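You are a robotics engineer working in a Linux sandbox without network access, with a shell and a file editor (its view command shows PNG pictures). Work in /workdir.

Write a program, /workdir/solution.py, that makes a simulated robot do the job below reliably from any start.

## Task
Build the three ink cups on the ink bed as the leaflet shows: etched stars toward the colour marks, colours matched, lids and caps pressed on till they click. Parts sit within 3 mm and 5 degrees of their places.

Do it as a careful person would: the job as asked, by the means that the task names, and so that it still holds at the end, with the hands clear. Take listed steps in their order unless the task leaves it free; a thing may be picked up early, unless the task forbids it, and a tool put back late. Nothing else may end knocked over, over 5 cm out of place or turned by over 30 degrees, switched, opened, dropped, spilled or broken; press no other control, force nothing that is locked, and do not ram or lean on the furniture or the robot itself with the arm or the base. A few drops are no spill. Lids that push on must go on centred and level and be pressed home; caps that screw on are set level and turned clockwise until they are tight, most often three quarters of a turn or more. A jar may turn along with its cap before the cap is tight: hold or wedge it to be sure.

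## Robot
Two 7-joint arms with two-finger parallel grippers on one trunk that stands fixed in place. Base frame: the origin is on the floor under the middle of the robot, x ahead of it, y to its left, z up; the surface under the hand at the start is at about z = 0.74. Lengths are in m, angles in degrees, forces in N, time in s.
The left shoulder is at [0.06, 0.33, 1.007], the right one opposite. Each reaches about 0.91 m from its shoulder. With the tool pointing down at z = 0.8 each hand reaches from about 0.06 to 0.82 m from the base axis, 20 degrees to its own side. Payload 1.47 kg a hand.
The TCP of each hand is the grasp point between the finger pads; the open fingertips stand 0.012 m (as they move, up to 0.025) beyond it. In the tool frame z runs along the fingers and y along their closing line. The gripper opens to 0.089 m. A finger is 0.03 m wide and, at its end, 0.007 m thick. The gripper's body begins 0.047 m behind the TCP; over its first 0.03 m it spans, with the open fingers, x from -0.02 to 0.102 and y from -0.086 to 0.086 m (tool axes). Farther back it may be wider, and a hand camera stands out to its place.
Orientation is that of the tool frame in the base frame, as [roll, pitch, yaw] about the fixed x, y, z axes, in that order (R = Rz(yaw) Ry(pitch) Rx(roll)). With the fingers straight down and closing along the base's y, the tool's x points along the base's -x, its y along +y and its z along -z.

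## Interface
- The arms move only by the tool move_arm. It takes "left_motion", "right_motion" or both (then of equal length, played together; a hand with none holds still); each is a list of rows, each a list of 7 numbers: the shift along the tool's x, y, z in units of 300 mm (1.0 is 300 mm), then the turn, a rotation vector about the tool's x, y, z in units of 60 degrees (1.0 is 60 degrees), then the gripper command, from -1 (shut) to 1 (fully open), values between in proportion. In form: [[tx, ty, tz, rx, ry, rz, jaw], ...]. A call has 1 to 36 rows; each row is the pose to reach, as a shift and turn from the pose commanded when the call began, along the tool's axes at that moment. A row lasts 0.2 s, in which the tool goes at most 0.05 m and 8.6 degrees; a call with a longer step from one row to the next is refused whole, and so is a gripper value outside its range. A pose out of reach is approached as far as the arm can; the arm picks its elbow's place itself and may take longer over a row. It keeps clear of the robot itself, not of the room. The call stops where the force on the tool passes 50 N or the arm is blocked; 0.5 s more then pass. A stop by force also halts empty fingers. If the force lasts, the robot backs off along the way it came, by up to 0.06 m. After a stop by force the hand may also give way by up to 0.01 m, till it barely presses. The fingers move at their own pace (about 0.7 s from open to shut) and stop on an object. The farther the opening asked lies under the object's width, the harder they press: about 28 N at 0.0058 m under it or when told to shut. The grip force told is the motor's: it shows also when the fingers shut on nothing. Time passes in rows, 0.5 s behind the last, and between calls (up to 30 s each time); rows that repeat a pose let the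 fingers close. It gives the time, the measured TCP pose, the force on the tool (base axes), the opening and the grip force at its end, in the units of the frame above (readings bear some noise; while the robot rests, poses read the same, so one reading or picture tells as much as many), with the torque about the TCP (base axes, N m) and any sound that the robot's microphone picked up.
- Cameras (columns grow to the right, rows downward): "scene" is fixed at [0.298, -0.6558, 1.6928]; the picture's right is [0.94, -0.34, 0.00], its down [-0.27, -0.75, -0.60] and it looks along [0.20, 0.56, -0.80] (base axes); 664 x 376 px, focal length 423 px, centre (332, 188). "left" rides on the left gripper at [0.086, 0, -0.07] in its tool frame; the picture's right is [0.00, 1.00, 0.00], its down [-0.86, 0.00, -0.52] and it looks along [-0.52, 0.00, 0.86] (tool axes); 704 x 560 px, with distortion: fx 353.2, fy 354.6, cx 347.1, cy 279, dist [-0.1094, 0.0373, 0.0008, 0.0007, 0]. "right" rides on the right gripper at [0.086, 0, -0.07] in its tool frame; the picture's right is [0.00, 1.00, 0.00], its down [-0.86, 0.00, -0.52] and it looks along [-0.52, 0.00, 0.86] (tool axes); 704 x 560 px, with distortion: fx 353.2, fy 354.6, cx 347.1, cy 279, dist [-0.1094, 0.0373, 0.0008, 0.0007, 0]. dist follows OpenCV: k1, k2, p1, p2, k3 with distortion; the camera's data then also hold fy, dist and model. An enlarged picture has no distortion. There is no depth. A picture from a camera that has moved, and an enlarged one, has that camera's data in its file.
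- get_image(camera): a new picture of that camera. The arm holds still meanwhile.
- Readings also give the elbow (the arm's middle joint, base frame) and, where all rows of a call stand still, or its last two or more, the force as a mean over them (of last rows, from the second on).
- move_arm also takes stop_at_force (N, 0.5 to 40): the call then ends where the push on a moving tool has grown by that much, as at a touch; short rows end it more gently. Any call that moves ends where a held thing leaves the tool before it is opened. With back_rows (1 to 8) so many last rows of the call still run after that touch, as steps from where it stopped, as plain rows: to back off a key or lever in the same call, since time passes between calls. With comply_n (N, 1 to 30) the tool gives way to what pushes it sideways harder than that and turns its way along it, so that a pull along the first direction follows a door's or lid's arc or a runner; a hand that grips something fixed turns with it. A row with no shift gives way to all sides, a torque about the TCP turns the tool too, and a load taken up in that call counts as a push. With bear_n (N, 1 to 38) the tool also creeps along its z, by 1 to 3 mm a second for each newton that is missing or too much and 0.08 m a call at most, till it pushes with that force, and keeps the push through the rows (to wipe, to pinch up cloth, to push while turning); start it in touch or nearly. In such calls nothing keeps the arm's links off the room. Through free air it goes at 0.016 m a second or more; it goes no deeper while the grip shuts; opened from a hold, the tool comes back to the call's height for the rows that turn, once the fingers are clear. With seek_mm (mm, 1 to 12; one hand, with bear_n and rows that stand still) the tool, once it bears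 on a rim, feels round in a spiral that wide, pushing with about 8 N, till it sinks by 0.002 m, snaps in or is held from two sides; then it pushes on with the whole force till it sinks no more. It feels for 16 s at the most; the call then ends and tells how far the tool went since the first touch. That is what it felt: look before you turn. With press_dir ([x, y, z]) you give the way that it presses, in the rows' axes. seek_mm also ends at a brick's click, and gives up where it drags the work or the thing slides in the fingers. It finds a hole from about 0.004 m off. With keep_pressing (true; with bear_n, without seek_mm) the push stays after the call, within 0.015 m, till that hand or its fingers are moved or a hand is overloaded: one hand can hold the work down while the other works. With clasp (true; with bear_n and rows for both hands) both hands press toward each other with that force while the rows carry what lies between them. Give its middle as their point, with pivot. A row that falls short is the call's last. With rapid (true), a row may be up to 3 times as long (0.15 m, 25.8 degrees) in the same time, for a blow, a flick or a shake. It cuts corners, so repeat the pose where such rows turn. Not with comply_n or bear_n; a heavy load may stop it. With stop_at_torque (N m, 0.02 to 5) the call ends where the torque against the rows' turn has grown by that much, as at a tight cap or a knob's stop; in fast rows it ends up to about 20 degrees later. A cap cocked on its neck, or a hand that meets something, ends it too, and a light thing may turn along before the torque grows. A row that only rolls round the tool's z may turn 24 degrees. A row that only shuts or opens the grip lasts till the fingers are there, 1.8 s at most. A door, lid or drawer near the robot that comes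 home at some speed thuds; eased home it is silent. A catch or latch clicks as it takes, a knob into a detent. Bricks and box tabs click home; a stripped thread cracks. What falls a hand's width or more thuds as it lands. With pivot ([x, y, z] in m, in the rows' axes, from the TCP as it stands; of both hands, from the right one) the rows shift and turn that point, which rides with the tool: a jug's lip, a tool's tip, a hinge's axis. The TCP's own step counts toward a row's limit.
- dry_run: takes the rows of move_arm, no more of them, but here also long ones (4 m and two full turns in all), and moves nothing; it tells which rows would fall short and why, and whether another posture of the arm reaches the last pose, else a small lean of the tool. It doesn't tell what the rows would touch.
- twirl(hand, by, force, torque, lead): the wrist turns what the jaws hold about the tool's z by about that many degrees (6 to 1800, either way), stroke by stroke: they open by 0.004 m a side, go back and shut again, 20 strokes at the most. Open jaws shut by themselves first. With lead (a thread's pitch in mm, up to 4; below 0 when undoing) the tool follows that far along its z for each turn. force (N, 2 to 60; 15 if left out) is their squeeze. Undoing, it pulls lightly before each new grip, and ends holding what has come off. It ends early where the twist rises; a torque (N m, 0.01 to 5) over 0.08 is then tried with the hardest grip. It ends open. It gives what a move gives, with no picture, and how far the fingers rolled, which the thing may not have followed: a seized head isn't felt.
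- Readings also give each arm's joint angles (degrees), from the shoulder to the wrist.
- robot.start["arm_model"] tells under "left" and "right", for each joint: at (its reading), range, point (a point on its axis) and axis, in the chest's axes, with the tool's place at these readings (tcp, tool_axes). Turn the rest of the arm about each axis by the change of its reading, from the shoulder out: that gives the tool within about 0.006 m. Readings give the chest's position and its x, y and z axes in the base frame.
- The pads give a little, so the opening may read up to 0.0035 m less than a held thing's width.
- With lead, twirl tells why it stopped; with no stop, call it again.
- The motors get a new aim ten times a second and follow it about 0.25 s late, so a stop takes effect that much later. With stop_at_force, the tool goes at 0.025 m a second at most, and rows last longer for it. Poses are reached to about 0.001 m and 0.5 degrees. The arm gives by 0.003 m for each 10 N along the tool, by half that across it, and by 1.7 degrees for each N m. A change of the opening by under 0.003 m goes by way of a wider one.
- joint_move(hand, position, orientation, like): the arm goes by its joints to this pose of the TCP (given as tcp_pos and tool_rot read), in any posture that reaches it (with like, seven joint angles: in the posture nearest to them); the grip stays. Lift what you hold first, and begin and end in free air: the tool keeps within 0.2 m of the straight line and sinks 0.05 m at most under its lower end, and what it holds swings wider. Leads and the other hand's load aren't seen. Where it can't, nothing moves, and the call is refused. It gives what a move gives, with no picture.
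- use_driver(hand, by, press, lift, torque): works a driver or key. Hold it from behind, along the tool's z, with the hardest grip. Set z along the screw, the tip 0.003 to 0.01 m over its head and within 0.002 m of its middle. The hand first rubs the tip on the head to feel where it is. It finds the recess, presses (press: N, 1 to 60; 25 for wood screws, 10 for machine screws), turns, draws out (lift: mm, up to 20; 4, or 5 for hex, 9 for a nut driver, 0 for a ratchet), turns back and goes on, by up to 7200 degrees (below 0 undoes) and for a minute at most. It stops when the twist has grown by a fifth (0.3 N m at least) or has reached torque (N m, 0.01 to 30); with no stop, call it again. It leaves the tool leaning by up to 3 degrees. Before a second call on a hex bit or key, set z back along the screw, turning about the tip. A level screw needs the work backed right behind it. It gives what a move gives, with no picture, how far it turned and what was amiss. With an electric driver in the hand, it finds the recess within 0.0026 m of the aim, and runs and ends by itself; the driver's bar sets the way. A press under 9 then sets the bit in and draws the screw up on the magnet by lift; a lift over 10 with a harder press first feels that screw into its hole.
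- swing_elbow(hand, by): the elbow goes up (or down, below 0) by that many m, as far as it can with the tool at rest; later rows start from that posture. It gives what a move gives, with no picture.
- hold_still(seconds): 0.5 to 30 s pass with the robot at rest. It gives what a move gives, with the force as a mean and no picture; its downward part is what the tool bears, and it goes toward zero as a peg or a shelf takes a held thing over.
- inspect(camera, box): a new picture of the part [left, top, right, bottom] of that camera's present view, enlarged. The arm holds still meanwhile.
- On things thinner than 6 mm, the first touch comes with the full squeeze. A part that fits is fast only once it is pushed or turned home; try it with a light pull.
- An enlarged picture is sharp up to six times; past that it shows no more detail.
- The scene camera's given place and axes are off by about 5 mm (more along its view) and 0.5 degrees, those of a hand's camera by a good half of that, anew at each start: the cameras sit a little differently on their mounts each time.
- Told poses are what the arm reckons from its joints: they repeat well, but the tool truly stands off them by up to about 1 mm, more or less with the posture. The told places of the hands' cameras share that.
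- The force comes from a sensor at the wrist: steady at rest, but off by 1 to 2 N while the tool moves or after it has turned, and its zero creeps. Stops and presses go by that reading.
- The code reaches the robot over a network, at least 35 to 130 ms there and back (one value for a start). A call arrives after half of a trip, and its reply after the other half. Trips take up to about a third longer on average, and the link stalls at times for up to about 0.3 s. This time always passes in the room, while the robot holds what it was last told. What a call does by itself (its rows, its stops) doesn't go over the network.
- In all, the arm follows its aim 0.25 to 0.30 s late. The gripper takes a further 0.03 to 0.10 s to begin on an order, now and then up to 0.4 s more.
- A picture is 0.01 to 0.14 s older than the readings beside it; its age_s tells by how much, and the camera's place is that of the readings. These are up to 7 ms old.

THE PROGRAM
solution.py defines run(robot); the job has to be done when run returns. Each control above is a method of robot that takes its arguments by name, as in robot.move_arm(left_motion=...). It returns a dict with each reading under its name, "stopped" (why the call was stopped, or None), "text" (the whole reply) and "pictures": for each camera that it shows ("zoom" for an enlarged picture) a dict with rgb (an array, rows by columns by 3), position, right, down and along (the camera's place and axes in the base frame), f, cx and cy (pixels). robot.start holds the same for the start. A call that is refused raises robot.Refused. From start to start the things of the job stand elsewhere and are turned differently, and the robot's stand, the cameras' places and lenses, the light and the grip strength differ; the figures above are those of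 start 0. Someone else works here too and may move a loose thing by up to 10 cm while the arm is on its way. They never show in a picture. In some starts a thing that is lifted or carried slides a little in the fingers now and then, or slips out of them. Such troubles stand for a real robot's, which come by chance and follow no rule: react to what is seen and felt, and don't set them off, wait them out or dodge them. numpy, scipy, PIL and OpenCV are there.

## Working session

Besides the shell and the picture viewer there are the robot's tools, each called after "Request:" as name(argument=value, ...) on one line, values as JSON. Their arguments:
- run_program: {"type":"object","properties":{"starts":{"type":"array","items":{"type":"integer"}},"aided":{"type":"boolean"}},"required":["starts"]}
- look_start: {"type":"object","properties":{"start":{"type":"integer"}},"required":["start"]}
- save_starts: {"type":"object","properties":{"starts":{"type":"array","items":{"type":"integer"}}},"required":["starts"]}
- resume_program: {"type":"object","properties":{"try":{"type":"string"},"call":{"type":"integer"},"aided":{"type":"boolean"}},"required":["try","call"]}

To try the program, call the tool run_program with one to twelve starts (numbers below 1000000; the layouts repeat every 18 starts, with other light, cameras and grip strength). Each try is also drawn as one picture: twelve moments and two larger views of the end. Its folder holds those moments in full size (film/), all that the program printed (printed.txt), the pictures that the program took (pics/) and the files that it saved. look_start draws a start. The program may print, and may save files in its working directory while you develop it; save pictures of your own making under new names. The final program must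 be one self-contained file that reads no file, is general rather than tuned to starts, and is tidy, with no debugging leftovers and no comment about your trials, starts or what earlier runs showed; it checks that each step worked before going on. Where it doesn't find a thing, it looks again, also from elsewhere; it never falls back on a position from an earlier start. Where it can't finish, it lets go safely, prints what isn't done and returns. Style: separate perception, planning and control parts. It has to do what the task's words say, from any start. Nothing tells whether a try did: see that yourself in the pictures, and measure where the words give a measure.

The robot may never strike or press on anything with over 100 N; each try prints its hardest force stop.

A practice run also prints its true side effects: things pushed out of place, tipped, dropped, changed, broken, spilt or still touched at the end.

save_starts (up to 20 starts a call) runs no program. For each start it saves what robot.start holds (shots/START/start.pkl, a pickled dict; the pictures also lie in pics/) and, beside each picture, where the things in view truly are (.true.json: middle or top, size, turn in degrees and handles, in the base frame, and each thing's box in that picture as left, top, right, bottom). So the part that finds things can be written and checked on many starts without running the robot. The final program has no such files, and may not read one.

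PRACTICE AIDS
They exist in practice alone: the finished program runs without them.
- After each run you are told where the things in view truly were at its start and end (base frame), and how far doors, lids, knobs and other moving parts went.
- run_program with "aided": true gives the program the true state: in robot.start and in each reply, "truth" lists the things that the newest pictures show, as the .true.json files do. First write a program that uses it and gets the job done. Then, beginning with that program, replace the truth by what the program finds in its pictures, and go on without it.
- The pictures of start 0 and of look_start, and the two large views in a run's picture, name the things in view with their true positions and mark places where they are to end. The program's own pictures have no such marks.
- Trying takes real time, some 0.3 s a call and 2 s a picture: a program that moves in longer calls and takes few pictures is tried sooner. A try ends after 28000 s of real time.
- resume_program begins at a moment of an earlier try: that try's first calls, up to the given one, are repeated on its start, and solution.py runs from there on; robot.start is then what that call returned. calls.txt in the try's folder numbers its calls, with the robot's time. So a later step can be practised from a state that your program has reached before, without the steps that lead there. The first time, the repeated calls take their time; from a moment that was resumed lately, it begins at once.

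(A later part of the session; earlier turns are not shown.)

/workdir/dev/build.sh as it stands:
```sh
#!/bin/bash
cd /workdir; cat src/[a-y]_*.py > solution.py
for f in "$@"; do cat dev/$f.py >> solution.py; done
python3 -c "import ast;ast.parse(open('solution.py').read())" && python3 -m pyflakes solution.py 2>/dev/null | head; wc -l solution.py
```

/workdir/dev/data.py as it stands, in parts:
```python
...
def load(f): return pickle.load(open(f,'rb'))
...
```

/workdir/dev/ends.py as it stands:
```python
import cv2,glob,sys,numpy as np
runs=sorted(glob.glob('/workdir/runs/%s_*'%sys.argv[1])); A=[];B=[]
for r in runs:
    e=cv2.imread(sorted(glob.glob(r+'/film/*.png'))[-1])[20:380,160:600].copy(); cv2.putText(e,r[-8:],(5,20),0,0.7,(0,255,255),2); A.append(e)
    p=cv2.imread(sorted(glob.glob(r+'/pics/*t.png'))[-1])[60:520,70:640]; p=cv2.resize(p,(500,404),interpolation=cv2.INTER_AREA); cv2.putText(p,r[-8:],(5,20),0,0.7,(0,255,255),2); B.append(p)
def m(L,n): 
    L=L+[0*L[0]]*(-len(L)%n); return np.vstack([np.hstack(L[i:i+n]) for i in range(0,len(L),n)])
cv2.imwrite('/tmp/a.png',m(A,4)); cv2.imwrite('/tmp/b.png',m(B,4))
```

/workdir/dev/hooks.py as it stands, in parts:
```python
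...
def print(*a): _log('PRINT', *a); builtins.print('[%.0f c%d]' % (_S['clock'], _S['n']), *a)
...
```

Request:
run_program(starts=[158,159,160,161,162,163,164,165,166,167,168,169])

```text
start 158: the program ran to its end; ended at 727 s after 359 calls; force stops 0; side effects: none; picture: runs/051_start158/film.png
truly, at the start (base frame, m): etched plate middle [0.461, 0.446, 0.745], turned -109.0 degrees; etched plate middle [0.555, 0.269, 0.745], turned 4.0 degrees; etched plate middle [0.504, -0.015, 0.745], turned 157.0 degrees; cup frame middle [0.773, 0.004, 0.75], turned -96.0 degrees; doctor ring middle [0.455, 0.119, 0.746], turned -36.0 degrees; doctor ring middle [0.677, 0.339, 0.746], turned 77.0 degrees; doctor ring middle [0.747, 0.502, 0.746], turned 70.0 degrees; cup barrel middle [0.821, 0.377, 0.761], turned -73.0 degrees; cup barrel middle [0.772, 0.232, 0.761], turned 54.0 degrees; cup barrel middle [0.374, 0.289, 0.761], turned 15.0 degrees; magnet core middle [0.447, -0.428, 0.767], turned 133.0 degrees; magnet core middle [0.394, -0.207, 0.767], turned 38.0 degrees; magnet core middle [0.471, -0.13, 0.767], turned -142.0 degrees; cup lid middle [0.547, -0.287, 0.755], turned -38.0 degrees; cup lid middle [0.584, -0.433, 0.755], turned -116.0 degrees; cup lid middle [0.659, -0.257, 0.755], turned -32.0 degrees
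truly, at the end (base frame, m): etched plate middle [0.65, 0.088, 0.761], turned -90.0 degrees; etched plate middle [0.65, 0.0, 0.761], turned -90.0 degrees; etched plate middle [0.65, -0.088, 0.761], turned -90.0 degrees; cup frame middle [0.672, 0.0, 0.777], turned -90.0 degrees; doctor ring middle [0.669, -0.088, 0.772], turned -70.0 degrees; doctor ring middle [0.668, 0.001, 0.772], turned 78.0 degrees; doctor ring middle [0.669, 0.087, 0.772], turned 57.0 degrees; cup barrel middle [0.669, 0.088, 0.793], turned -97.0 degrees; cup barrel middle [0.669, 0.001, 0.793], turned 46.0 degrees; cup barrel middle [0.669, -0.088, 0.793], turned 110.0 degrees; magnet core middle [0.669, 0.088, 0.801], turned -119.0 degrees; cup lid middle [0.669, 0.088, 0.824], turned -5.0 degrees; cup lid middle [0.669, 0.001, 0.824], turned -78.0 degrees; cup lid middle [0.669, -0.088, 0.824], turned -18.0 degrees; filler cap middle [0.669, 0.001, 0.841], turned -115.0 degrees; filler cap middle [0.669, -0.088, 0.841], turned -10.0 degrees
Trying again: the fingers met something over the plate.
All three ink cups are built.

start 159: the program ran to its end; ended at 772 s after 380 calls; force stops 0; side effects: none; picture: runs/051_start159/film.png
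truly, at the start (base frame, m): etched plate middle [0.47, 0.139, 0.745], turned 170.0 degrees; etched plate middle [0.636, 0.085, 0.745], turned -26.0 degrees; etched plate middle [0.491, -0.053, 0.745], turned -9.0 degrees; cup frame middle [0.78, -0.106, 0.75], turned -99.0 degrees; doctor ring middle [0.535, -0.281, 0.746], turned -170.0 degrees; doctor ring middle [0.879, 0.188, 0.746], turned 167.0 degrees; doctor ring middle [0.771, 0.132, 0.746], turned -3.0 degrees; cup barrel middle [0.638, 0.304, 0.761], turned -90.0 degrees; cup barrel middle [0.736, 0.359, 0.761], turned -49.0 degrees; cup barrel middle [0.744, 0.221, 0.761], turned 24.0 degrees; magnet core middle [0.627, -0.542, 0.767], turned 40.0 degrees; magnet core middle [0.418, -0.317, 0.767], turned -57.0 degrees; magnet core middle [0.505, -0.387, 0.767], turned 1.0 degrees; cup lid middle [0.816, -0.42, 0.755], turned -50.0 degrees; cup lid middle [0.558, -0.727, 0.755], turned 117.0 degrees; cup lid middle [0.414, -0.443, 0.755], turned -168.0 degrees
truly, at the end (base frame, m): etched plate middle [0.65, -0.112, 0.761], turned -90.0 degrees; etched plate middle [0.65, -0.2, 0.761], turned -90.0 degrees; etched plate middle [0.65, -0.288, 0.761], turned -90.0 degrees; cup frame middle [0.673, -0.2, 0.777], turned -90.0 degrees; doctor ring middle [0.671, -0.289, 0.772], turned 169.0 degrees; doctor ring middle [0.669, -0.112, 0.772], turned 179.0 degrees; doctor ring middle [0.669, -0.201, 0.772], turned -57.0 degrees; cup barrel middle [0.668, -0.112, 0.793], turned -117.0 degrees; cup barrel middle [0.67, -0.201, 0.793], turned -102.0 degrees; cup barrel middle [0.671, -0.288, 0.793], turned -23.0 degrees; cup lid middle [0.668, -0.112, 0.824], turned -17.0 degrees; cup lid middle [0.67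, -0.201, 0.824], turned 160.0 degrees; cup lid middle [0.671, -0.288, 0.824], turned -146.0 degrees; filler cap middle [0.668, -0.112, 0.841], turned 140.0 degrees; filler cap middle [0.67, -0.201, 0.841], turned -102.0 degrees; filler cap middle [0.671, -0.288, 0.841], turned -14.0 degrees
All three ink cups are built.

start 160: the program ran to its end; ended at 731 s after 358 calls; force stops 0; side effects: none; picture: runs/051_start160/film.png
truly, at the start (base frame, m): etched plate middle [0.612, 0.277, 0.745], turned -88.0 degrees; etched plate middle [0.682, 0.158, 0.745], turned 92.0 degrees; etched plate middle [0.467, -0.092, 0.745], turned -19.0 degrees; cup frame middle [0.8, -0.115, 0.75], turned -93.0 degrees; doctor ring middle [0.753, 0.402, 0.746], turned 47.0 degrees; doctor ring middle [0.793, 0.232, 0.746], turned 90.0 degrees; doctor ring middle [0.585, 0.088, 0.746], turned 104.0 degrees; cup barrel middle [0.447, 0.078, 0.761], turned -18.0 degrees; cup barrel middle [0.606, 0.41, 0.761], turned 95.0 degrees; cup barrel middle [0.804, 0.116, 0.761], turned 68.0 degrees; magnet core middle [0.435, -0.551, 0.767], turned -159.0 degrees; magnet core middle [0.881, -0.407, 0.767], turned -60.0 degrees; magnet core middle [0.737, -0.378, 0.767], turned -165.0 degrees; cup lid middle [0.664, -0.572, 0.755], turned 138.0 degrees; cup lid middle [0.361, -0.228, 0.755], turned 9.0 degrees; cup lid middle [0.644, -0.345, 0.755], turned 130.0 degrees
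truly, at the end (base frame, m): etched plate middle [0.65, -0.1, 0.761], turned -90.0 degrees; etched plate middle [0.65, -0.012, 0.761], turned -90.0 degrees; etched plate middle [0.65, -0.187, 0.761], turned -90.0 degrees; cup frame middle [0.673, -0.099, 0.777], turned -90.0 degrees; doctor ring middle [0.671, -0.011, 0.772], turned 39.0 degrees; doctor ring middle [0.671, -0.099, 0.772], turned 86.0 degrees; doctor ring middle [0.669, -0.188, 0.772], turned 34.0 degrees; cup barrel middle [0.671, -0.011, 0.793], turned -42.0 degrees; cup barrel middle [0.671, -0.1, 0.793], turned 43.0 degrees; cup barrel middle [0.67, -0.188, 0.793], turned 43.0 degrees; cup lid middle [0.671, -0.011, 0.824], turned -177.0 degrees; cup lid middle [0.671, -0.1, 0.824], turned 15.0 degrees; cup lid middle [0.67, -0.188, 0.824], turned 151.0 degrees; filler cap middle [0.671, -0.1, 0.841], turned -44.0 degrees; filler cap middle [0.671, -0.011, 0.841], turned 16.0 degrees; filler cap middle [0.67, -0.188, 0.841], turned -59.0 degrees
All three ink cups are built.

start 161: the program ran to its end; ended at 713 s after 360 calls; force stops 0; side effects: none; picture: runs/051_start161/film.png
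truly, at the start (base frame, m): etched plate middle [0.512, 0.367, 0.745], turned -4.0 degrees; etched plate middle [0.529, 0.55, 0.745], turned -75.0 degrees; etched plate middle [0.373, 0.074, 0.745], turned 1.0 degrees; cup frame middle [0.772, -0.019, 0.75], turned -83.0 degrees; doctor ring middle [0.713, 0.369, 0.746], turned 100.0 degrees; doctor ring middle [0.726, 0.181, 0.746], turned -90.0 degrees; doctor ring middle [0.727, 0.282, 0.746], turned -167.0 degrees; cup barrel middle [0.734, 0.475, 0.761], turned 25.0 degrees; cup barrel middle [0.874, 0.245, 0.761], turned -146.0 degrees; cup barrel middle [0.58, 0.206, 0.761], turned -80.0 degrees; magnet core middle [0.546, -0.228, 0.767], turned 36.0 degrees; magnet core middle [0.692, -0.379, 0.767], turned -167.0 degrees; magnet core middle [0.459, -0.109, 0.767], turned 30.0 degrees; cup lid middle [0.841, -0.441, 0.755], turned 50.0 degrees; cup lid middle [0.517, 0.017, 0.755], turned -126.0 degrees; cup lid middle [0.742, -0.292, 0.755], turned -37.0 degrees
truly, at the end (base frame, m): etched plate middle [0.65, 0.0, 0.761], turned -90.0 degrees; etched plate middle [0.65, 0.088, 0.761], turned -90.0 degrees; etched plate middle [0.65, -0.088, 0.761], turned -90.0 degrees; cup frame middle [0.672, 0.0, 0.777], turned -90.0 degrees; doctor ring middle [0.669, 0.088, 0.772], turned 80.0 degrees; doctor ring middle [0.669, -0.088, 0.772], turned -136.0 degrees; doctor ring middle [0.67, 0.0, 0.772], turned -169.0 degrees; cup barrel middle [0.669, 0.088, 0.793], turned -11.0 degrees; cup barrel middle [0.67, 0.0, 0.793], turned -176.0 degrees; cup barrel middle [0.669, -0.088, 0.793], turned -93.0 degrees; magnet core middle [0.67, 0.0, 0.801], turned 57.0 degrees; cup lid middle [0.669, 0.088,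 0.824], turned 100.0 degrees; cup lid middle [0.67, 0.0, 0.824], turned -117.0 degrees; cup lid middle [0.669, -0.088, 0.824], turned -25.0 degrees; filler cap middle [0.67, 0.0, 0.841], turned -119.0 degrees; filler cap middle [0.669, 0.088, 0.841], turned -43.0 degrees
All three ink cups are built.

start 162: the program ran to its end; ended at 691 s after 351 calls; force stops 0; side effects: none; picture: runs/051_start162/film.png
truly, at the start (base frame, m): etched plate middle [0.513, 0.462, 0.745], turned 113.0 degrees; etched plate middle [0.483, 0.337, 0.745], turned 61.0 degrees; etched plate middle [0.438, 0.101, 0.745], turned -124.0 degrees; cup frame middle [0.797, -0.166, 0.75], turned 90.0 degrees; doctor ring middle [0.83, 0.184, 0.746], turned -160.0 degrees; doctor ring middle [0.918, 0.402, 0.746], turned 39.0 degrees; doctor ring middle [0.774, 0.279, 0.746], turned 115.0 degrees; cup barrel middle [0.766, 0.07, 0.761], turned -151.0 degrees; cup barrel middle [0.559, 0.205, 0.761], turned 109.0 degrees; cup barrel middle [0.629, 0.288, 0.761], turned 113.0 degrees; magnet core middle [0.429, -0.125, 0.767], turned 79.0 degrees; magnet core middle [0.554, 0.058, 0.767], turned -145.0 degrees; magnet core middle [0.368, -0.271, 0.767], turned -131.0 degrees; cup lid middle [0.491, -0.249, 0.755], turned -110.0 degrees; cup lid middle [0.703, -0.474, 0.755], turned -33.0 degrees; cup lid middle [0.595, -0.387, 0.755], turned 125.0 degrees
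truly, at the end (base frame, m): etched plate middle [0.65, 0.088, 0.761], turned -90.0 degrees; etched plate middle [0.65, 0.0, 0.761], turned -90.0 degrees; etched plate middle [0.65, -0.088, 0.761], turned -90.0 degrees; cup frame middle [0.672, 0.0, 0.777], turned -90.0 degrees; doctor ring middle [0.669, 0.001, 0.772], turned -151.0 degrees; doctor ring middle [0.669, 0.088, 0.772], turned 4.0 degrees; doctor ring middle [0.669, -0.088, 0.772], turned 94.0 degrees; cup barrel middle [0.669, 0.089, 0.793], turned -148.0 degrees; cup barrel middle [0.669, 0.0, 0.793], turned 98.0 degrees; cup barrel middle [0.668, -0.088, 0.793], turned 81.0 degrees; magnet core middle [0.669, 0.0, 0.801], turned 98.0 degrees; cup lid middle [0.669, 0.089, 0.824], turned -91.0 degrees; cup lid middle [0.669, 0.0, 0.824], turned 10.0 degrees; cup lid middle [0.668, -0.088, 0.824], turned 149.0 degrees; filler cap middle [0.669, 0.089, 0.841], turned 47.0 degrees; filler cap middle [0.668, -0.088, 0.841], turned -118.0 degrees
All three ink cups are built.

start 163: the program ran to its end; ended at 795 s after 382 calls; force stops 0; side effects: none; picture: runs/051_start163/film.png
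truly, at the start (base frame, m): etched plate middle [0.417, 0.169, 0.745], turned -126.0 degrees; etched plate middle [0.832, 0.488, 0.745], turned -20.0 degrees; etched plate middle [0.553, 0.031, 0.745], turned -75.0 degrees; cup frame middle [0.833, -0.077, 0.75], turned 72.0 degrees; doctor ring middle [0.689, 0.488, 0.746], turned -35.0 degrees; doctor ring middle [0.741, 0.231, 0.746], turned -78.0 degrees; doctor ring middle [0.54, 0.429, 0.746], turned 174.0 degrees; cup barrel middle [0.833, 0.285, 0.761], turned -124.0 degrees; cup barrel middle [0.744, 0.308, 0.761], turned 20.0 degrees; cup barrel middle [0.853, 0.175, 0.761], turned 9.0 degrees; magnet core middle [0.687, -0.415, 0.767], turned 80.0 degrees; magnet core middle [0.561, -0.065, 0.767], turned -28.0 degrees; magnet core middle [0.471, -0.179, 0.767], turned -64.0 degrees; cup lid middle [0.525, -0.265, 0.755], turned -165.0 degrees; cup lid middle [0.677, -0.289, 0.755], turned 141.0 degrees; cup lid middle [0.689, -0.507, 0.755], turned -105.0 degrees
truly, at the end (base frame, m): etched plate middle [0.7, 0.0, 0.761], turned -90.0 degrees; etched plate middle [0.7, 0.088, 0.761], turned -90.0 degrees; etched plate middle [0.7, -0.088, 0.761], turned -90.0 degrees; cup frame middle [0.723, 0.0, 0.777], turned -90.0 degrees; doctor ring middle [0.721, 0.088, 0.772], turned -55.0 degrees; doctor ring middle [0.72, -0.089, 0.772], turned -39.0 degrees; doctor ring middle [0.72, -0.001, 0.772], turned 156.0 degrees; cup barrel middle [0.721, 0.088, 0.793], turned -144.0 degrees; cup barrel middle [0.721, -0.001, 0.793], turned 7.0 degrees; cup barrel middle [0.721, -0.089, 0.793], turned -7.0 degrees; magnet core middle [0.721, 0.088, 0.801], turned -15.0 degrees; magnet core middle [0.721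, -0.001, 0.801], turned -48.0 degrees; cup lid middle [0.721, 0.088, 0.824], turned -130.0 degrees; cup lid middle [0.721, -0.001, 0.824], turned 171.0 degrees; cup lid middle [0.721, -0.089, 0.824], turned -68.0 degrees; filler cap middle [0.721, 0.088, 0.841], turned -63.0 degrees
Trying again: the fingers did not shut on the frame.
All three ink cups are built.

start 164: the program ran to its end; ended at 955 s after 425 calls; force stops 0; side effects: none; picture: runs/051_start164/film.png
truly, at the start (base frame, m): etched plate middle [0.425, 0.365, 0.745], turned -173.0 degrees; etched plate middle [0.643, 0.206, 0.745], turned -154.0 degrees; etched plate middle [0.519, 0.083, 0.745], turned -12.0 degrees; cup frame middle [0.801, -0.131, 0.75], turned -92.0 degrees; doctor ring middle [0.744, 0.157, 0.746], turned 28.0 degrees; doctor ring middle [0.89, 0.328, 0.746], turned 42.0 degrees; doctor ring middle [0.535, 0.377, 0.746], turned 101.0 degrees; cup barrel middle [0.872, 0.209, 0.761], turned 57.0 degrees; cup barrel middle [0.62, 0.431, 0.761], turned 122.0 degrees; cup barrel middle [0.704, 0.321, 0.761], turned -73.0 degrees; magnet core middle [0.563, -0.321, 0.767], turned 41.0 degrees; magnet core middle [0.557, -0.131, 0.767], turned -85.0 degrees; magnet core middle [0.651, -0.336, 0.767], turned 92.0 degrees; cup lid middle [0.656, -0.425, 0.755], turned 20.0 degrees; cup lid middle [0.465, -0.102, 0.755], turned 11.0 degrees; cup lid middle [0.511, -0.56, 0.755], turned -148.0 degrees
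truly, at the end (base frame, m): etched plate middle [0.65, -0.012, 0.761], turned -90.0 degrees; etched plate middle [0.65, -0.1, 0.761], turned -90.0 degrees; etched plate middle [0.65, -0.188, 0.761], turned -90.0 degrees; cup frame middle [0.673, -0.1, 0.777], turned -90.0 degrees; doctor ring middle [0.669, -0.101, 0.772], turned 13.0 degrees; doctor ring middle [0.67, -0.012, 0.772], turned 47.0 degrees; doctor ring middle [0.67, -0.188, 0.772], turned 57.0 degrees; cup barrel middle [0.67, -0.012, 0.793], turned 53.0 degrees; cup barrel middle [0.669, -0.101, 0.793], turned 78.0 degrees; cup barrel middle [0.669, -0.188, 0.793], turned -122.0 degrees; magnet core middle [0.67, -0.012, 0.801], turned -72.0 degrees; cup lid middle [0.67, -0.012, 0.824], turned 60.0 degrees; cup lid middle [0.669, -0.101, 0.824], turned 5.0 degrees; cup lid middle [0.669, -0.188, 0.824], turned -115.0 degrees; filler cap middle [0.669, -0.188, 0.841], turned -58.0 degrees
Trying again: the fingers met something over the plate.
All three ink cups are built.

start 165: the program ran to its end; ended at 816 s after 395 calls; force stops 0; side effects: none; picture: runs/051_start165/film.png
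truly, at the start (base frame, m): etched plate middle [0.578, 0.528, 0.745], turned 124.0 degrees; etched plate middle [0.481, 0.379, 0.745], turned 67.0 degrees; etched plate middle [0.407, 0.171, 0.745], turned -169.0 degrees; cup frame middle [0.798, 0.103, 0.75], turned -90.0 degrees; doctor ring middle [0.538, 0.196, 0.746], turned 20.0 degrees; doctor ring middle [0.633, 0.385, 0.746], turned 7.0 degrees; doctor ring middle [0.9, 0.456, 0.746], turned 166.0 degrees; cup barrel middle [0.727, 0.575, 0.761], turned 57.0 degrees; cup barrel middle [0.733, 0.378, 0.761], turned -117.0 degrees; cup barrel middle [0.814, 0.315, 0.761], turned -10.0 degrees; magnet core middle [0.632, -0.127, 0.767], turned 119.0 degrees; magnet core middle [0.709, -0.125, 0.767], turned -154.0 degrees; magnet core middle [0.736, -0.296, 0.767], turned 8.0 degrees; cup lid middle [0.526, -0.087, 0.755], turned 12.0 degrees; cup lid middle [0.791, -0.114, 0.755], turned 88.0 degrees; cup lid middle [0.521, -0.179, 0.755], turned -21.0 degrees
truly, at the end (base frame, m): etched plate middle [0.65, 0.188, 0.761], turned -90.0 degrees; etched plate middle [0.65, 0.1, 0.761], turned -90.0 degrees; etched plate middle [0.65, 0.012, 0.761], turned -90.0 degrees; cup frame middle [0.672, 0.1, 0.777], turned -90.0 degrees; doctor ring middle [0.669, 0.012, 0.772], turned 13.0 degrees; doctor ring middle [0.669, 0.1, 0.772], turned 2.0 degrees; doctor ring middle [0.67, 0.188, 0.772], turned 146.0 degrees; cup barrel middle [0.669, 0.188, 0.793], turned 17.0 degrees; cup barrel middle [0.669, 0.101, 0.793], turned -139.0 degrees; cup barrel middle [0.669, 0.013, 0.793], turned -30.0 degrees; magnet core middle [0.67, 0.1, 0.801], turned -135.0 degrees; cup lid middle [0.669, 0.188, 0.824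], turned 23.0 degrees; cup lid middle [0.669, 0.101, 0.824], turned 107.0 degrees; cup lid middle [0.669, 0.013, 0.824], turned -7.0 degrees; filler cap middle [0.669, 0.013, 0.841], turned 8.0 degrees; filler cap middle [0.669, 0.188, 0.841], turned -158.0 degrees
Trying again: the fingers met something over the ring.
All three ink cups are built.

start 166: the program ran to its end; ended at 5 s after 1 calls; force stops 0; side effects: none; picture: runs/051_start166/film.png
truly, at the start (base frame, m): etched plate middle [0.604, 0.379, 0.745], turned -84.0 degrees; etched plate middle [0.369, 0.308, 0.745], turned -79.0 degrees; etched plate middle [0.386, 0.15, 0.745], turned -66.0 degrees; cup frame middle [0.785, -0.166, 0.75], turned -86.0 degrees; doctor ring middle [0.594, 0.124, 0.746], turned 6.0 degrees; doctor ring middle [0.608, 0.261, 0.746], turned -150.0 degrees; doctor ring middle [0.842, 0.286, 0.746], turned -180.0 degrees; cup barrel middle [0.522, -0.053, 0.761], turned 174.0 degrees; cup barrel middle [0.829, 0.424, 0.761], turned 156.0 degrees; cup barrel middle [0.861, 0.155, 0.761], turned -149.0 degrees; magnet core middle [0.559, -0.227, 0.767], turned -8.0 degrees; magnet core middle [0.456, -0.342, 0.767], turned -10.0 degrees; magnet core middle [0.429, -0.557, 0.767], turned -112.0 degrees; cup lid middle [0.551, -0.393, 0.755], turned -86.0 degrees; cup lid middle [0.478, -0.138, 0.755], turned -91.0 degrees; cup lid middle [0.727, -0.471, 0.755], turned 166.0 degrees
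truly, at the end (base frame, m): etched plate middle [0.604, 0.379, 0.745], turned -84.0 degrees; etched plate middle [0.369, 0.308, 0.745], turned -79.0 degrees; etched plate middle [0.386, 0.15, 0.745], turned -66.0 degrees; cup frame middle [0.785, -0.166, 0.75], turned -86.0 degrees; doctor ring middle [0.594, 0.124, 0.746], turned 6.0 degrees; doctor ring middle [0.608, 0.261, 0.746], turned -150.0 degrees; doctor ring middle [0.842, 0.286, 0.746], turned -180.0 degrees; cup barrel middle [0.522, -0.053, 0.761], turned 174.0 degrees; cup barrel middle [0.829, 0.424, 0.761], turned 156.0 degrees; cup barrel middle [0.861, 0.155, 0.761], turned -149.0 degrees; magnet core middle [0.559, -0.227, 0.767], turned -8.0 degrees; magnet core middle [0.456, -0.342, 0.767], turned -10.0 degrees; magnet core middle [0.429, -0.557, 0.767], turned -112.0 degrees; cup lid middle [0.551, -0.393, 0.755], turned -86.0 degrees; cup lid middle [0.478, -0.138, 0.755], turned -91.0 degrees; cup lid middle [0.727, -0.471, 0.755], turned 166.0 degrees
Stopped: the hand was stopped on its way.
Not done: the plate of the left cup, the plate of the middle cup, the plate of the right cup, the frame, the ring of the left cup, the ring of the middle cup, the ring of the right cup, the barrel of the left cup, the barrel of the middle cup, the barrel of the right cup, the core of the left cup, the core of the middle cup, the core of the right cup, the lid of the left cup, the lid of the middle cup, the lid of the right cup, the cap of the left cup, the cap of the middle cup, the cap of the right cup.

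start 167: the program ran to its end; ended at 744 s after 375 calls; force stops 0; side effects: none; picture: runs/051_start167/film.png
truly, at the start (base frame, m): etched plate middle [0.583, 0.344, 0.745], turned -171.0 degrees; etched plate middle [0.577, 0.165, 0.745], turned 114.0 degrees; etched plate middle [0.367, 0.159, 0.745], turned -168.0 degrees; cup frame middle [0.798, -0.1, 0.75], turned -90.0 degrees; doctor ring middle [0.662, 0.295, 0.746], turned -96.0 degrees; doctor ring middle [0.755, 0.353, 0.746], turned 14.0 degrees; doctor ring middle [0.767, 0.173, 0.746], turned 32.0 degrees; cup barrel middle [0.388, 0.292, 0.761], turned 26.0 degrees; cup barrel middle [0.743, 0.272, 0.761], turned 151.0 degrees; cup barrel middle [0.535, 0.011, 0.761], turned -13.0 degrees; magnet core middle [0.605, -0.459, 0.767], turned 80.0 degrees; magnet core middle [0.704, -0.552, 0.767], turned -89.0 degrees; magnet core middle [0.472, -0.18, 0.767], turned 87.0 degrees; cup lid middle [0.796, -0.349, 0.755], turned -150.0 degrees; cup lid middle [0.525, -0.107, 0.755], turned -16.0 degrees; cup lid middle [0.44, -0.396, 0.755], turned 73.0 degrees
truly, at the end (base frame, m): etched plate middle [0.65, -0.1, 0.761], turned -90.0 degrees; etched plate middle [0.65, -0.188, 0.761], turned -90.0 degrees; etched plate middle [0.65, -0.011, 0.761], turned -90.0 degrees; cup frame middle [0.673, -0.1, 0.777], turned -90.0 degrees; doctor ring middle [0.67, -0.188, 0.772], turned -157.0 degrees; doctor ring middle [0.669, -0.012, 0.772], turned -22.0 degrees; doctor ring middle [0.669, -0.1, 0.772], turned 35.0 degrees; cup barrel middle [0.668, -0.012, 0.793], turned 50.0 degrees; cup barrel middle [0.67, -0.1, 0.793], turned 129.0 degrees; cup barrel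 middle [0.67, -0.188, 0.793], turned -24.0 degrees; magnet core middle [0.668, -0.012, 0.801], turned 88.0 degrees; cup lid middle [0.668, -0.012, 0.824], turned -121.0 degrees; cup lid middle [0.67, -0.1, 0.824], turned -8.0 degrees; cup lid middle [0.67, -0.188, 0.824], turned 92.0 degrees; filler cap middle [0.67, -0.1, 0.841], turned 172.0 degrees; filler cap middle [0.668, -0.012, 0.841], turned -86.0 degrees
Trying again: the fingers did not shut on the red barrel.
All three ink cups are built.

start 168: the program ran to its end; ended at 1029 s after 449 calls; force stops 0; side effects: none; picture: runs/051_start168/film.png
truly, at the start (base frame, m): etched plate middle [0.39, 0.419, 0.745], turned -6.0 degrees; etched plate middle [0.58, 0.305, 0.745], turned 85.0 degrees; etched plate middle [0.461, 0.15, 0.745], turned -153.0 degrees; cup frame middle [0.771, 0.019, 0.75], turned -91.0 degrees; doctor ring middle [0.428, 0.308, 0.746], turned -175.0 degrees; doctor ring middle [0.678, 0.345, 0.746], turned 94.0 degrees; doctor ring middle [0.745, 0.484, 0.746], turned 51.0 degrees; cup barrel middle [0.839, 0.405, 0.761], turned -161.0 degrees; cup barrel middle [0.714, 0.231, 0.761], turned -127.0 degrees; cup barrel middle [0.753, 0.343, 0.761], turned 17.0 degrees; magnet core middle [0.452, 0.007, 0.767], turned 45.0 degrees; magnet core middle [0.516, -0.186, 0.767], turned 1.0 degrees; magnet core middle [0.736, -0.254, 0.767], turned -170.0 degrees; cup lid middle [0.601, -0.49, 0.755], turned 163.0 degrees; cup lid middle [0.84, -0.288, 0.755], turned -86.0 degrees; cup lid middle [0.642, -0.374, 0.755], turned 74.0 degrees
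truly, at the end (base frame, m): etched plate middle [0.65, 0.0, 0.761], turned -90.0 degrees; etched plate middle [0.65, 0.088, 0.761], turned -90.0 degrees; etched plate middle [0.65, -0.088, 0.761], turned -90.0 degrees; cup frame middle [0.673, 0.001, 0.777], turned -90.0 degrees; doctor ring middle [0.669, 0.001, 0.772], turned -168.0 degrees; doctor ring middle [0.67, -0.088, 0.772], turned 79.0 degrees; doctor ring middle [0.669, 0.089, 0.772], turned 16.0 degrees; cup barrel middle [0.669, 0.089, 0.793], turned -177.0 degrees; cup barrel middle [0.67, 0.001, 0.793], turned -145.0 degrees; cup barrel middle [0.67, -0.088, 0.793], turned -28.0 degrees; cup lid middle [0.669, 0.089, 0.824], turned -151.0 degrees; cup lid middle [0.67, 0.001, 0.824], turned -51.0 degrees; cup lid middle [0.67, -0.088, 0.824], turned 102.0 degrees; filler cap middle [0.669, 0.089, 0.841], turned 135.0 degrees; filler cap middle [0.67, 0.001, 0.841], turned -109.0 degrees; filler cap middle [0.67, -0.088, 0.841], turned -120.0 degrees
Trying again: the plate slipped out of the fingers.
Trying again: the plate slipped out of the fingers.
Trying again: the blue barrel slipped out of the fingers.
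All three ink cups are built.

start 169: the program ran to its end; ended at 683 s after 358 calls; force stops 0; side effects: none; picture: runs/051_start169/film.png
truly, at the start (base frame, m): etched plate middle [0.426, 0.309, 0.745], turned 28.0 degrees; etched plate middle [0.562, 0.294, 0.745], turned 107.0 degrees; etched plate middle [0.685, 0.527, 0.745], turned -15.0 degrees; cup frame middle [0.798, 0.0, 0.75], turned -90.0 degrees; doctor ring middle [0.448, 0.094, 0.746], turned -118.0 degrees; doctor ring middle [0.63, 0.392, 0.746], turned -95.0 degrees; doctor ring middle [0.517, 0.462, 0.746], turned 19.0 degrees; cup barrel middle [0.814, 0.201, 0.761], turned 15.0 degrees; cup barrel middle [0.749, 0.336, 0.761], turned -111.0 degrees; cup barrel middle [0.928, 0.345, 0.761], turned 4.0 degrees; magnet core middle [0.65, -0.473, 0.767], turned -46.0 degrees; magnet core middle [0.702, -0.358, 0.767], turned -48.0 degrees; magnet core middle [0.7, -0.233, 0.767], turned 16.0 degrees; cup lid middle [0.364, -0.383, 0.755], turned -5.0 degrees; cup lid middle [0.439, -0.198, 0.755], turned 158.0 degrees; cup lid middle [0.904, -0.413, 0.755], turned 79.0 degrees
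truly, at the end (base frame, m): etched plate middle [0.65, 0.0, 0.761], turned -90.0 degrees; etched plate middle [0.65, 0.088, 0.761], turned -90.0 degrees; etched plate middle [0.65, -0.087, 0.761], turned -90.0 degrees; cup frame middle [0.672, 0.0, 0.777], turned -90.0 degrees; doctor ring middle [0.67, -0.088, 0.772], turned -163.0 degrees; doctor ring middle [0.669, -0.001, 0.772], turned -99.0 degrees; doctor ring middle [0.669, 0.088, 0.772], turned -11.0 degrees; cup barrel middle [0.67, 0.088, 0.793], turned -3.0 degrees; cup barrel middle [0.669, -0.001, 0.793], turned -128.0 degrees; cup barrel middle [0.67, -0.088, 0.793], turned -38.0 degrees; cup lid middle [0.67, 0.088, 0.824], turned -85.0 degrees; cup lid middle [0.669, -0.001, 0.824], turned 167.0 degrees; cup lid middle [0.67, -0.088, 0.824], turned 117.0 degrees; filler cap middle [0.67, 0.088, 0.841], turned -170.0 degrees; filler cap middle [0.67, -0.088, 0.841], turned 65.0 degrees; filler cap middle [0.669, -0.001, 0.841], turned -22.0 degrees
All three ink cups are built.
```

```bash
cd /workdir; python3 dev/ends.py 051 2>&1 | tail -3; cat runs/051_start166/calls.txt; ls runs/051_start166/pics runs/051_start166/film; cat runs/051_start166/pics/000_left.json | head -c 900
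```

```text
1 5.4 s move_arm
runs/051_start166/film:
00_0s.png
01_0s.png
02_0s.png
03_5s.png
04_5s.png
05_5s.png
06_5s.png
07_5s.png
08_5s.png
09_5s.png
10_5s.png
11_5s.png

runs/051_start166/pics:
000_left.json
000_left.png
000_right.json
000_right.png
000_scene.json
000_scene.png
{"position": [0.358, 0.1302, 1.104], "right": [0.0005, 1.0, 0.0003], "down": [0.8559, -0.0007, 0.5172], "along": [0.5172, -0.0, -0.8559], "f": 353.2, "cx": 347.1, "cy": 279.0, "fy": 354.6, "dist": [-0.1094, 0.0373, 0.0008, 0.0007, 0], "model": "radial", "age_s": 0.082}
```

View /workdir/runs/051_start166/film.png

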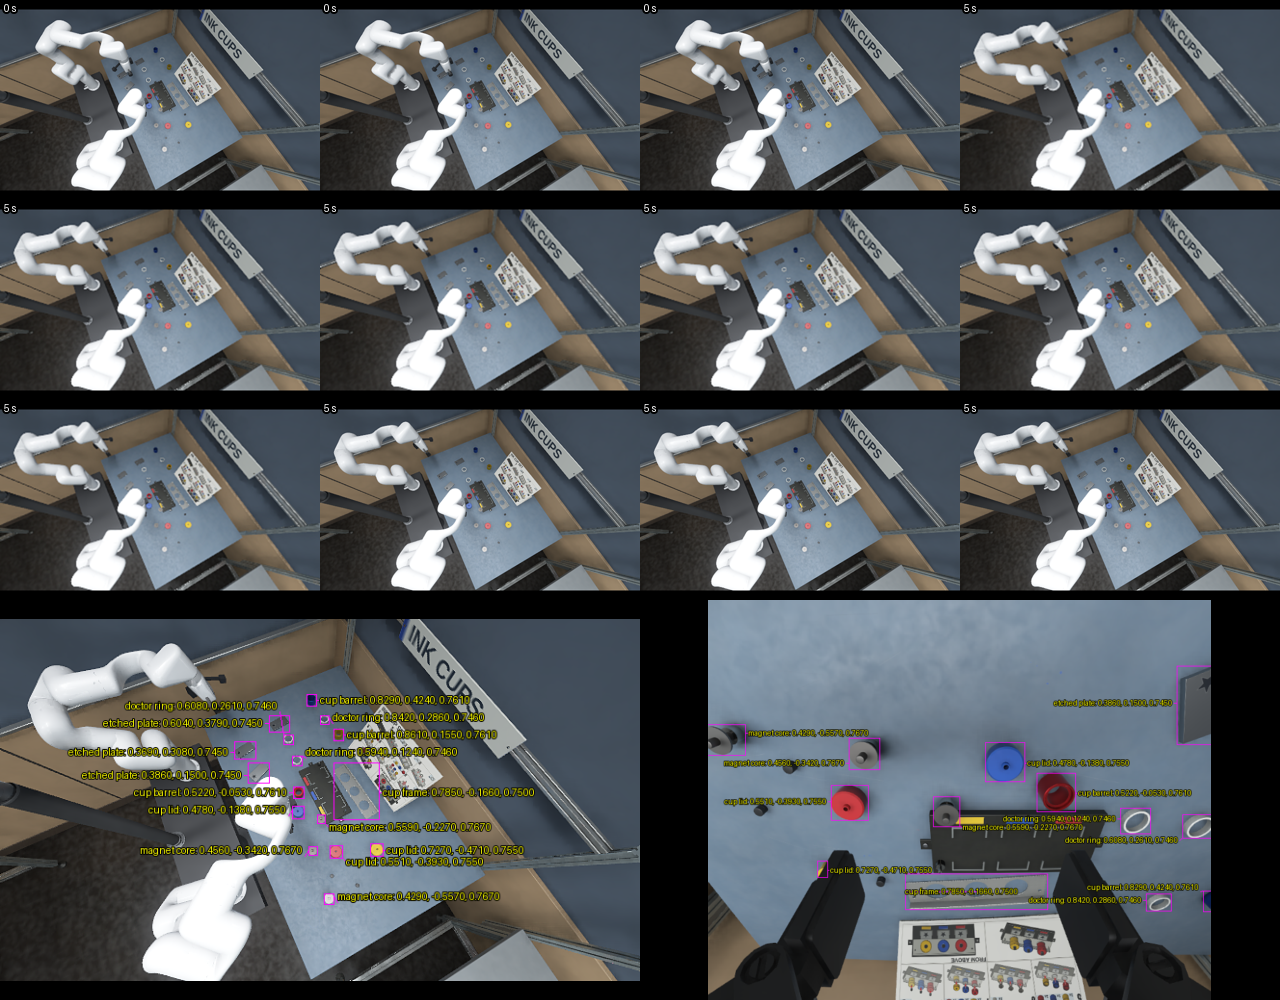

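Request:
save_starts(starts=[166])

```text
shots/166: start.pkl, pics/000_scene.true.json, pics/000_right.true.json, pics/000_left.true.json
```

```bash
cd /workdir; python3 - <<'EOF'
import pickle
d=pickle.load(open('shots/166/start.pkl','rb'))
for k,v in d.items():
    if k not in('pictures','arm_model','text','truth'): print(k,v)
print([j['range'] for j in d['arm_model']['left']['joints']] if 'joints' in d['arm_model']['left'] else d['arm_model']['left']['range'])
EOF
cat > solution.py <<'EOF'
def run(robot):
    print(robot.start['stopped']); print(robot.start['text'][:1800])
EOF
```

```text
stopped None
clock 0.0
left_tcp_pos [0.444, 0.1299, 1.0356]
left_tool_rot [180.0, 0.0, -180.0]
left_contact_force [0.0, 0.0, 0.0]
left_wrist_torque [0.0, 0.0, 0.0]
left_grip_width 0.0888
left_gripper_force 0.0
left_joint angles [52.7, -9.7, -23.3, 115.2, -4.0, 73.7, -149.2]
left_elbow [0.075, 0.344, 1.3039]
right_tcp_pos [0.412, -0.211, 1.0439]
right_tool_rot [-180.0, 0.1, -180.0]
right_contact_force [0.0, 0.0, 0.0]
right_wrist_torque [0.0, 0.0, 0.0]
right_grip_width 0.0888
right_gripper_force 0.1
right_joint angles [79.4, -34.2, -46.8, 123.9, -24.5, 81.8, -138.3]
right_elbow [0.073, -0.4699, 1.27]
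chest position [-0.0, -0.0001, 1.007]
chest axes [[1.0, 0.0004, 0.0], [-0.0004, 1.0, 0.0], [0.0, 0.0, 1.0]]
[[-175.0, 175.0], [-116.0, 118.0], [-175.0, 175.0], [-3.0, 181.0], [-175.0, 175.0], [-95.0, 178.0], [-175.0, 175.0]]
```

Request:
resume_program(try="051_start166", call=1)

```text
start 166: the program ran to its end; ended at 5 s after 0 calls; force stops 0; side effects: none; picture: runs/053_start166/film.png
truly, at the start (base frame, m): etched plate middle [0.604, 0.379, 0.745], turned -84.0 degrees; etched plate middle [0.369, 0.308, 0.745], turned -79.0 degrees; etched plate middle [0.386, 0.15, 0.745], turned -66.0 degrees; cup frame middle [0.785, -0.166, 0.75], turned -86.0 degrees; doctor ring middle [0.594, 0.124, 0.746], turned 6.0 degrees; doctor ring middle [0.608, 0.261, 0.746], turned -150.0 degrees; doctor ring middle [0.842, 0.286, 0.746], turned -180.0 degrees; cup barrel middle [0.522, -0.053, 0.761], turned 174.0 degrees; cup barrel middle [0.829, 0.424, 0.761], turned 156.0 degrees; cup barrel middle [0.861, 0.155, 0.761], turned -149.0 degrees; magnet core middle [0.559, -0.227, 0.767], turned -8.0 degrees; magnet core middle [0.456, -0.342, 0.767], turned -10.0 degrees; magnet core middle [0.429, -0.557, 0.767], turned -112.0 degrees; cup lid middle [0.551, -0.393, 0.755], turned -86.0 degrees; cup lid middle [0.478, -0.138, 0.755], turned -91.0 degrees; cup lid middle [0.727, -0.471, 0.755], turned 166.0 degrees
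truly, at the end (base frame, m): etched plate middle [0.604, 0.379, 0.745], turned -84.0 degrees; etched plate middle [0.369, 0.308, 0.745], turned -79.0 degrees; etched plate middle [0.386, 0.15, 0.745], turned -66.0 degrees; cup frame middle [0.785, -0.166, 0.75], turned -86.0 degrees; doctor ring middle [0.594, 0.124, 0.746], turned 6.0 degrees; doctor ring middle [0.608, 0.261, 0.746], turned -150.0 degrees; doctor ring middle [0.842, 0.286, 0.746], turned -180.0 degrees; cup barrel middle [0.522, -0.053, 0.761], turned 174.0 degrees; cup barrel middle [0.829, 0.424, 0.761], turned 156.0 degrees; cup barrel middle [0.861, 0.155, 0.761], turned -149.0 degrees; magnet core middle [0.559, -0.227, 0.767], turned -8.0 degrees; magnet core middle [0.456, -0.342, 0.767], turned -10.0 degrees; magnet core middle [0.429, -0.557, 0.767], turned -112.0 degrees; cup lid middle [0.551, -0.393, 0.755], turned -86.0 degrees; cup lid middle [0.478, -0.138, 0.755], turned -91.0 degrees; cup lid middle [0.727, -0.471, 0.755], turned 166.0 degrees
None
clock: 5.4
left_tcp_pos: [0.3502, 0.4295, 1.0002]
left_tool_rot: [179.9, -9.9, 0.2]
left_contact_force: [1.7, 2.8, -11.9]
left_wrist_torque: [-0.39, 0.02, -0.07]
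left_grip_width: 0.0888
left_gripper_force: 0.0
left_joint angles: [-3.5, -43.8, -14.4, 149.4, -8.2, 64.0, -11.7]
left_elbow: [-0.1061, 0.3329, 1.2541]
right_tcp_pos: [0.412, -0.2109, 1.0439]
right_tool_rot: [-180.0, 0.1, -180.0]
right_contact_force: [0.0, -0.3, -0.1]
right_wrist_torque: [0.04, 0.02, -0.01]
right_grip_width: 0.0888
right_gripper_force: 0.1
right_joint angles: [79.4, -34.2, -46.9, 123.8, -24.5, 81.8, -138.3]
right_elbow: [0.073, -0.4699, 1.27]
left joints allow a turn about the tool's z of: [230.0, -270.0]
chest position: [-0.0, -0.0001, 1.007]
chest axes: [[1.0, 0.0, 0.0], [0.0, 1.0, 0.0], [0.0, 0.0, 1.0]]
```

```bash
cd /workdir; cat > solution.py <<'EOF'
def run(robot):
    for k in range(3):
        r = robot.move_arm(left_motion=[[0, 0, 0, 0, 0, 0, 1]] * 3)
        print(r['clock'], r['stopped'], r['left_contact_force'], r['left_tcp_pos'], r['left_joint angles'])
EOF
sed -n 44,74p src/b_perception.py; sed -n 612,668p src/b_perception.py
```

```text
class Eye:
    """What is known about one hand's camera."""

    def __init__(self, mount):
        self.told_mount = mount         # its pose in the tool's frame, as the robot tells it
        self.mount = mount              # and as it was found to be
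        self.offset = np.zeros(3)       # how far the hand stands off its told places, in the base frame
        self.shift = np.zeros(3)        # and further in its own frame
        self.swivel = np.eye(4)         # how it is turned against them
        self.tint = np.zeros(2)         # the chroma that the table has in it
        self.brightness = 100.0         # and the table's brightness

    @property
    def is_blind(self):
        """Whether its pictures are too dark or too bright to go by."""
        return not 25 < self.brightness < 210

    def adjust(self, pictures):
        """Finds its place on the hand and its colour cast from pictures of the table, taken with open fingers."""
        steady = Sight(dict(pictures[0], rgb=np.median([picture['rgb'] for picture in pictures], 0)), self)
        fingers = Thing(FINGERTIPS, steady.tool)
        traces = [Trace(steady, fingers)]
        right, down, along = steady.camera[:3, :3].T
        slide(fingers, traces, np.vstack([grid(7, 0.55, right, down) + along * depth for depth in range(-14, 15)]))
        refine(fingers, traces, steady.tool, (3, 3, 3, 0.001, 0.001, 0.001), (0.6, 0.4, 0.3))
        if fingers.score > 0.5:
            self.mount = inverse(fingers.pose) @ steady.camera
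        table = np.median(steady.image[steady.clear > 0], 0)
        self.tint, self.brightness = chroma_of(table), table.mean()


    """Fits the bed's pose and the errors of cameras and arms to pictures of the bed from many sides, and to touches."""
    eyes = list({sight.eye: None for sight in sights})
    freedom = np.r_[50, 50, 10, 0.01, 0.01, 10, np.tile([1, 1, 1, 0.4, 0.4, 0.4, 0.7, 0.7, 0.7], len(eyes))]
    posture_error = np.diag(np.square([0.25, 0.25, 0.25, 0.05, 0.05, 0.05]))
    touch_weight = 1 / 0.25 ** 2
    start = bed.pose
    state = np.hstack([np.zeros(6)] + [np.r_[eye.shift, twist_of(eye.swivel)[3:], eye.offset] for eye in eyes])
    for reach in reaches:
        weights, pull = np.diag(1 / freedom ** 2), -state / freedom ** 2
        for trace in traces_of(bed, sights):
            seen = Thing(BED, bed.pose)
            if reach > 1:
                slide(seen, [trace], grid(2 * reach, reach / 4))
            frame = pose_of(bed.pose[:3, 3])
            weight, push, _ = trace.evidence(seen.pose, frame, min(reach, 2.0))
            push = push + weight[:, :3] @ (seen.pose - bed.pose)[:3, 3]
            rows, first = np.eye(6, len(freedom)), 6 + 9 * eyes.index(trace.sight.eye)
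            rows[:, first:first + 6] = -twist_change(trace.sight.tool, frame)
            rows[:3, first + 6:first + 9] = -np.eye(3)
            damping = np.linalg.inv(np.eye(6) + weight @ posture_error)
            weights, pull = weights + rows.T @ damping @ weight @ rows, pull + rows.T @ damping @ push
        for touch in touches:
            row, first = -np.eye(len(freedom))[2], 6 + 9 * eyes.index(touch.eye)
            row[first:first + 3], row[first + 8] = touch.told_tool[2, :3], 1
            weights = weights + touch_weight * np.outer(row, row)
            pull = pull + touch_weight * row * (bed.pose[2, 3] - touch.height)
        state = state + np.linalg.solve(weights, pull)
        bed.pose = nudge(state[:6], pose_of(start[:3, 3])) @ start
        for eye, (shift, turn, offset) in zip(eyes, state[6:].reshape(-1, 3, 3)):
            eye.shift, eye.swivel, eye.offset = shift, pose_of(axes=turned(turn)), offset


def find_bed(sights):
    """The bed, tried at table heights ever farther from the usual one."""
    for z in TABLE_HEIGHT + BED_HEIGHT + np.array([0, 8, -8, 16, -16, 24, -24, 32, -32]):
        for bed in candidates(BED, sights, z, 3)[:1]:
            if bed.score > CLEAR:
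                return replace(bed, built=True)
    return None


class World:
    """What is known of the table and of the things on it."""

    def __init__(self, bed, sights):
        self.bed, self.table = bed, find_table(sights, bed.pose[2, 3] - BED_HEIGHT)
        self.marks = mark_colours(bed, sights)
        self.things = [bed]
        self.seated = {(BED, None): bed}        # by shape and station
        self.stayed = set()                     # things that seemed to be gone and were not
        self.restock(sights)

    def seat_of(self, step):
        return self.seated[step.base_key].pose @ upright(*step.place)

    def add_to_work(self, part, step):
        part.pose, part.built, part.lost = self.seat_of(step), True, False
```

Request:
resume_program(try="051_start166", call=1)

```text
start 166: the program ran to its end; ended at 9 s after 3 calls; force stops 0; side effects: none; picture: runs/054_start166/film.png
truly, at the start (base frame, m): etched plate middle [0.604, 0.379, 0.745], turned -84.0 degrees; etched plate middle [0.369, 0.308, 0.745], turned -79.0 degrees; etched plate middle [0.386, 0.15, 0.745], turned -66.0 degrees; cup frame middle [0.785, -0.166, 0.75], turned -86.0 degrees; doctor ring middle [0.594, 0.124, 0.746], turned 6.0 degrees; doctor ring middle [0.608, 0.261, 0.746], turned -150.0 degrees; doctor ring middle [0.842, 0.286, 0.746], turned -180.0 degrees; cup barrel middle [0.522, -0.053, 0.761], turned 174.0 degrees; cup barrel middle [0.829, 0.424, 0.761], turned 156.0 degrees; cup barrel middle [0.861, 0.155, 0.761], turned -149.0 degrees; magnet core middle [0.559, -0.227, 0.767], turned -8.0 degrees; magnet core middle [0.456, -0.342, 0.767], turned -10.0 degrees; magnet core middle [0.429, -0.557, 0.767], turned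 -112.0 degrees; cup lid middle [0.551, -0.393, 0.755], turned -86.0 degrees; cup lid middle [0.478, -0.138, 0.755], turned -91.0 degrees; cup lid middle [0.727, -0.471, 0.755], turned 166.0 degrees
truly, at the end (base frame, m): etched plate middle [0.604, 0.379, 0.745], turned -84.0 degrees; etched plate middle [0.369, 0.308, 0.745], turned -79.0 degrees; etched plate middle [0.386, 0.15, 0.745], turned -66.0 degrees; cup frame middle [0.785, -0.166, 0.75], turned -86.0 degrees; doctor ring middle [0.594, 0.124, 0.746], turned 6.0 degrees; doctor ring middle [0.608, 0.261, 0.746], turned -150.0 degrees; doctor ring middle [0.842, 0.286, 0.746], turned -180.0 degrees; cup barrel middle [0.522, -0.053, 0.761], turned 174.0 degrees; cup barrel middle [0.829, 0.424, 0.761], turned 156.0 degrees; cup barrel middle [0.861, 0.155, 0.761], turned -149.0 degrees; magnet core middle [0.559, -0.227, 0.767], turned -8.0 degrees; magnet core middle [0.456, -0.342, 0.767], turned -10.0 degrees; magnet core middle [0.429, -0.557, 0.767], turned -112.0 degrees; cup lid middle [0.551, -0.393, 0.755], turned -86.0 degrees; cup lid middle [0.478, -0.138, 0.755], turned -91.0 degrees; cup lid middle [0.727, -0.471, 0.755], turned 166.0 degrees
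6.6 None [1.9, 2.9, -11.9] [0.3503, 0.4293, 1.0002] [-3.5, -43.7, -14.4, 149.4, -8.2, 64.0, -11.7]
7.8 None [1.7, 2.6, -11.7] [0.3503, 0.4293, 1.0002] [-3.5, -43.7, -14.4, 149.4, -8.2, 64.0, -11.7]
9.0 None [1.9, 2.7, -11.8] [0.3503, 0.4293, 1.0002] [-3.5, -43.7, -14.4, 149.4, -8.2, 64.0, -11.7]
```

```bash
cd /workdir; dev/build.sh; cat dev/ends.py; python3 dev/ends.py 051; ls -la /tmp/a.png /tmp/b.png
```

```text
2416 solution.py
import cv2,glob,sys,numpy as np
runs=sorted(glob.glob('/workdir/runs/%s_*'%sys.argv[1])); A=[];B=[]
for r in runs:
    e=cv2.imread(sorted(glob.glob(r+'/film/*.png'))[-1])[20:380,160:600].copy(); cv2.putText(e,r[-8:],(5,20),0,0.7,(0,255,255),2); A.append(e)
    p=cv2.imread(sorted(glob.glob(r+'/pics/*t.png'))[-1])[60:520,70:640]; p=cv2.resize(p,(500,404),interpolation=cv2.INTER_AREA); cv2.putText(p,r[-8:],(5,20),0,0.7,(0,255,255),2); B.append(p)
def m(L,n): 
    L=L+[0*L[0]]*(-len(L)%n); return np.vstack([np.hstack(L[i:i+n]) for i in range(0,len(L),n)])
cv2.imwrite('/tmp/a.png',m(A,4)); cv2.imwrite('/tmp/b.png',m(B,4))
-rw-r--r-- 1 agent agent 2242191 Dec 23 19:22 /tmp/a.png
-rw-r--r-- 1 agent agent 2982169 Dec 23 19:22 /tmp/b.png
```

```bash
cd /workdir; cat > solution.py <<'EOF'
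import numpy as np
def run(robot):
    def show(tag, r):
        print(tag, r['clock'], r['stopped'], 'L', r['left_contact_force'], r['left_wrist_torque'], r['left_tcp_pos'], r['left_tool_rot'], 'R', r['right_contact_force'])
    def go(tag, row, n, hand='left', **k):
        rows = [list(np.r_[np.array(row) * (i + 1) / n, 1.0]) for i in range(n)]
        show(tag, robot.move_arm(**{hand + '_motion': rows + rows[-1:] * 2}, **k))
    go('fwd', [0.1, 0, 0, 0, 0, 0], 3)
    go('fwd', [0.4, 0, 0, 0, 0, 0], 5)
    go('down', [0, 0, 0.2, 0, 0, 0], 4)
    go('turn', [0, 0, 0, 0, 0, 1.5], 12)
    go('tilt', [0, 0, 0, 0, 0.5, 0], 5)
    go('back', [0, 0, 0, 0, -0.5, 0], 5)
    go('turn', [0, 0, 0, 0, 0, -1.5], 12)
    go('right', [0, -0.3, 0, 0, 0, 0], 4, 'right')
    show('wait', robot.hold_still(seconds=30))
    r = robot.get_image(camera='left'); print([k for k in r if k != 'pictures'])
    show('bear', robot.move_arm(left_motion=[[0, 0, 0, 0, 0, 0, 1]] * 3, bear_n=3))
EOF
```

```text
(no output)
```

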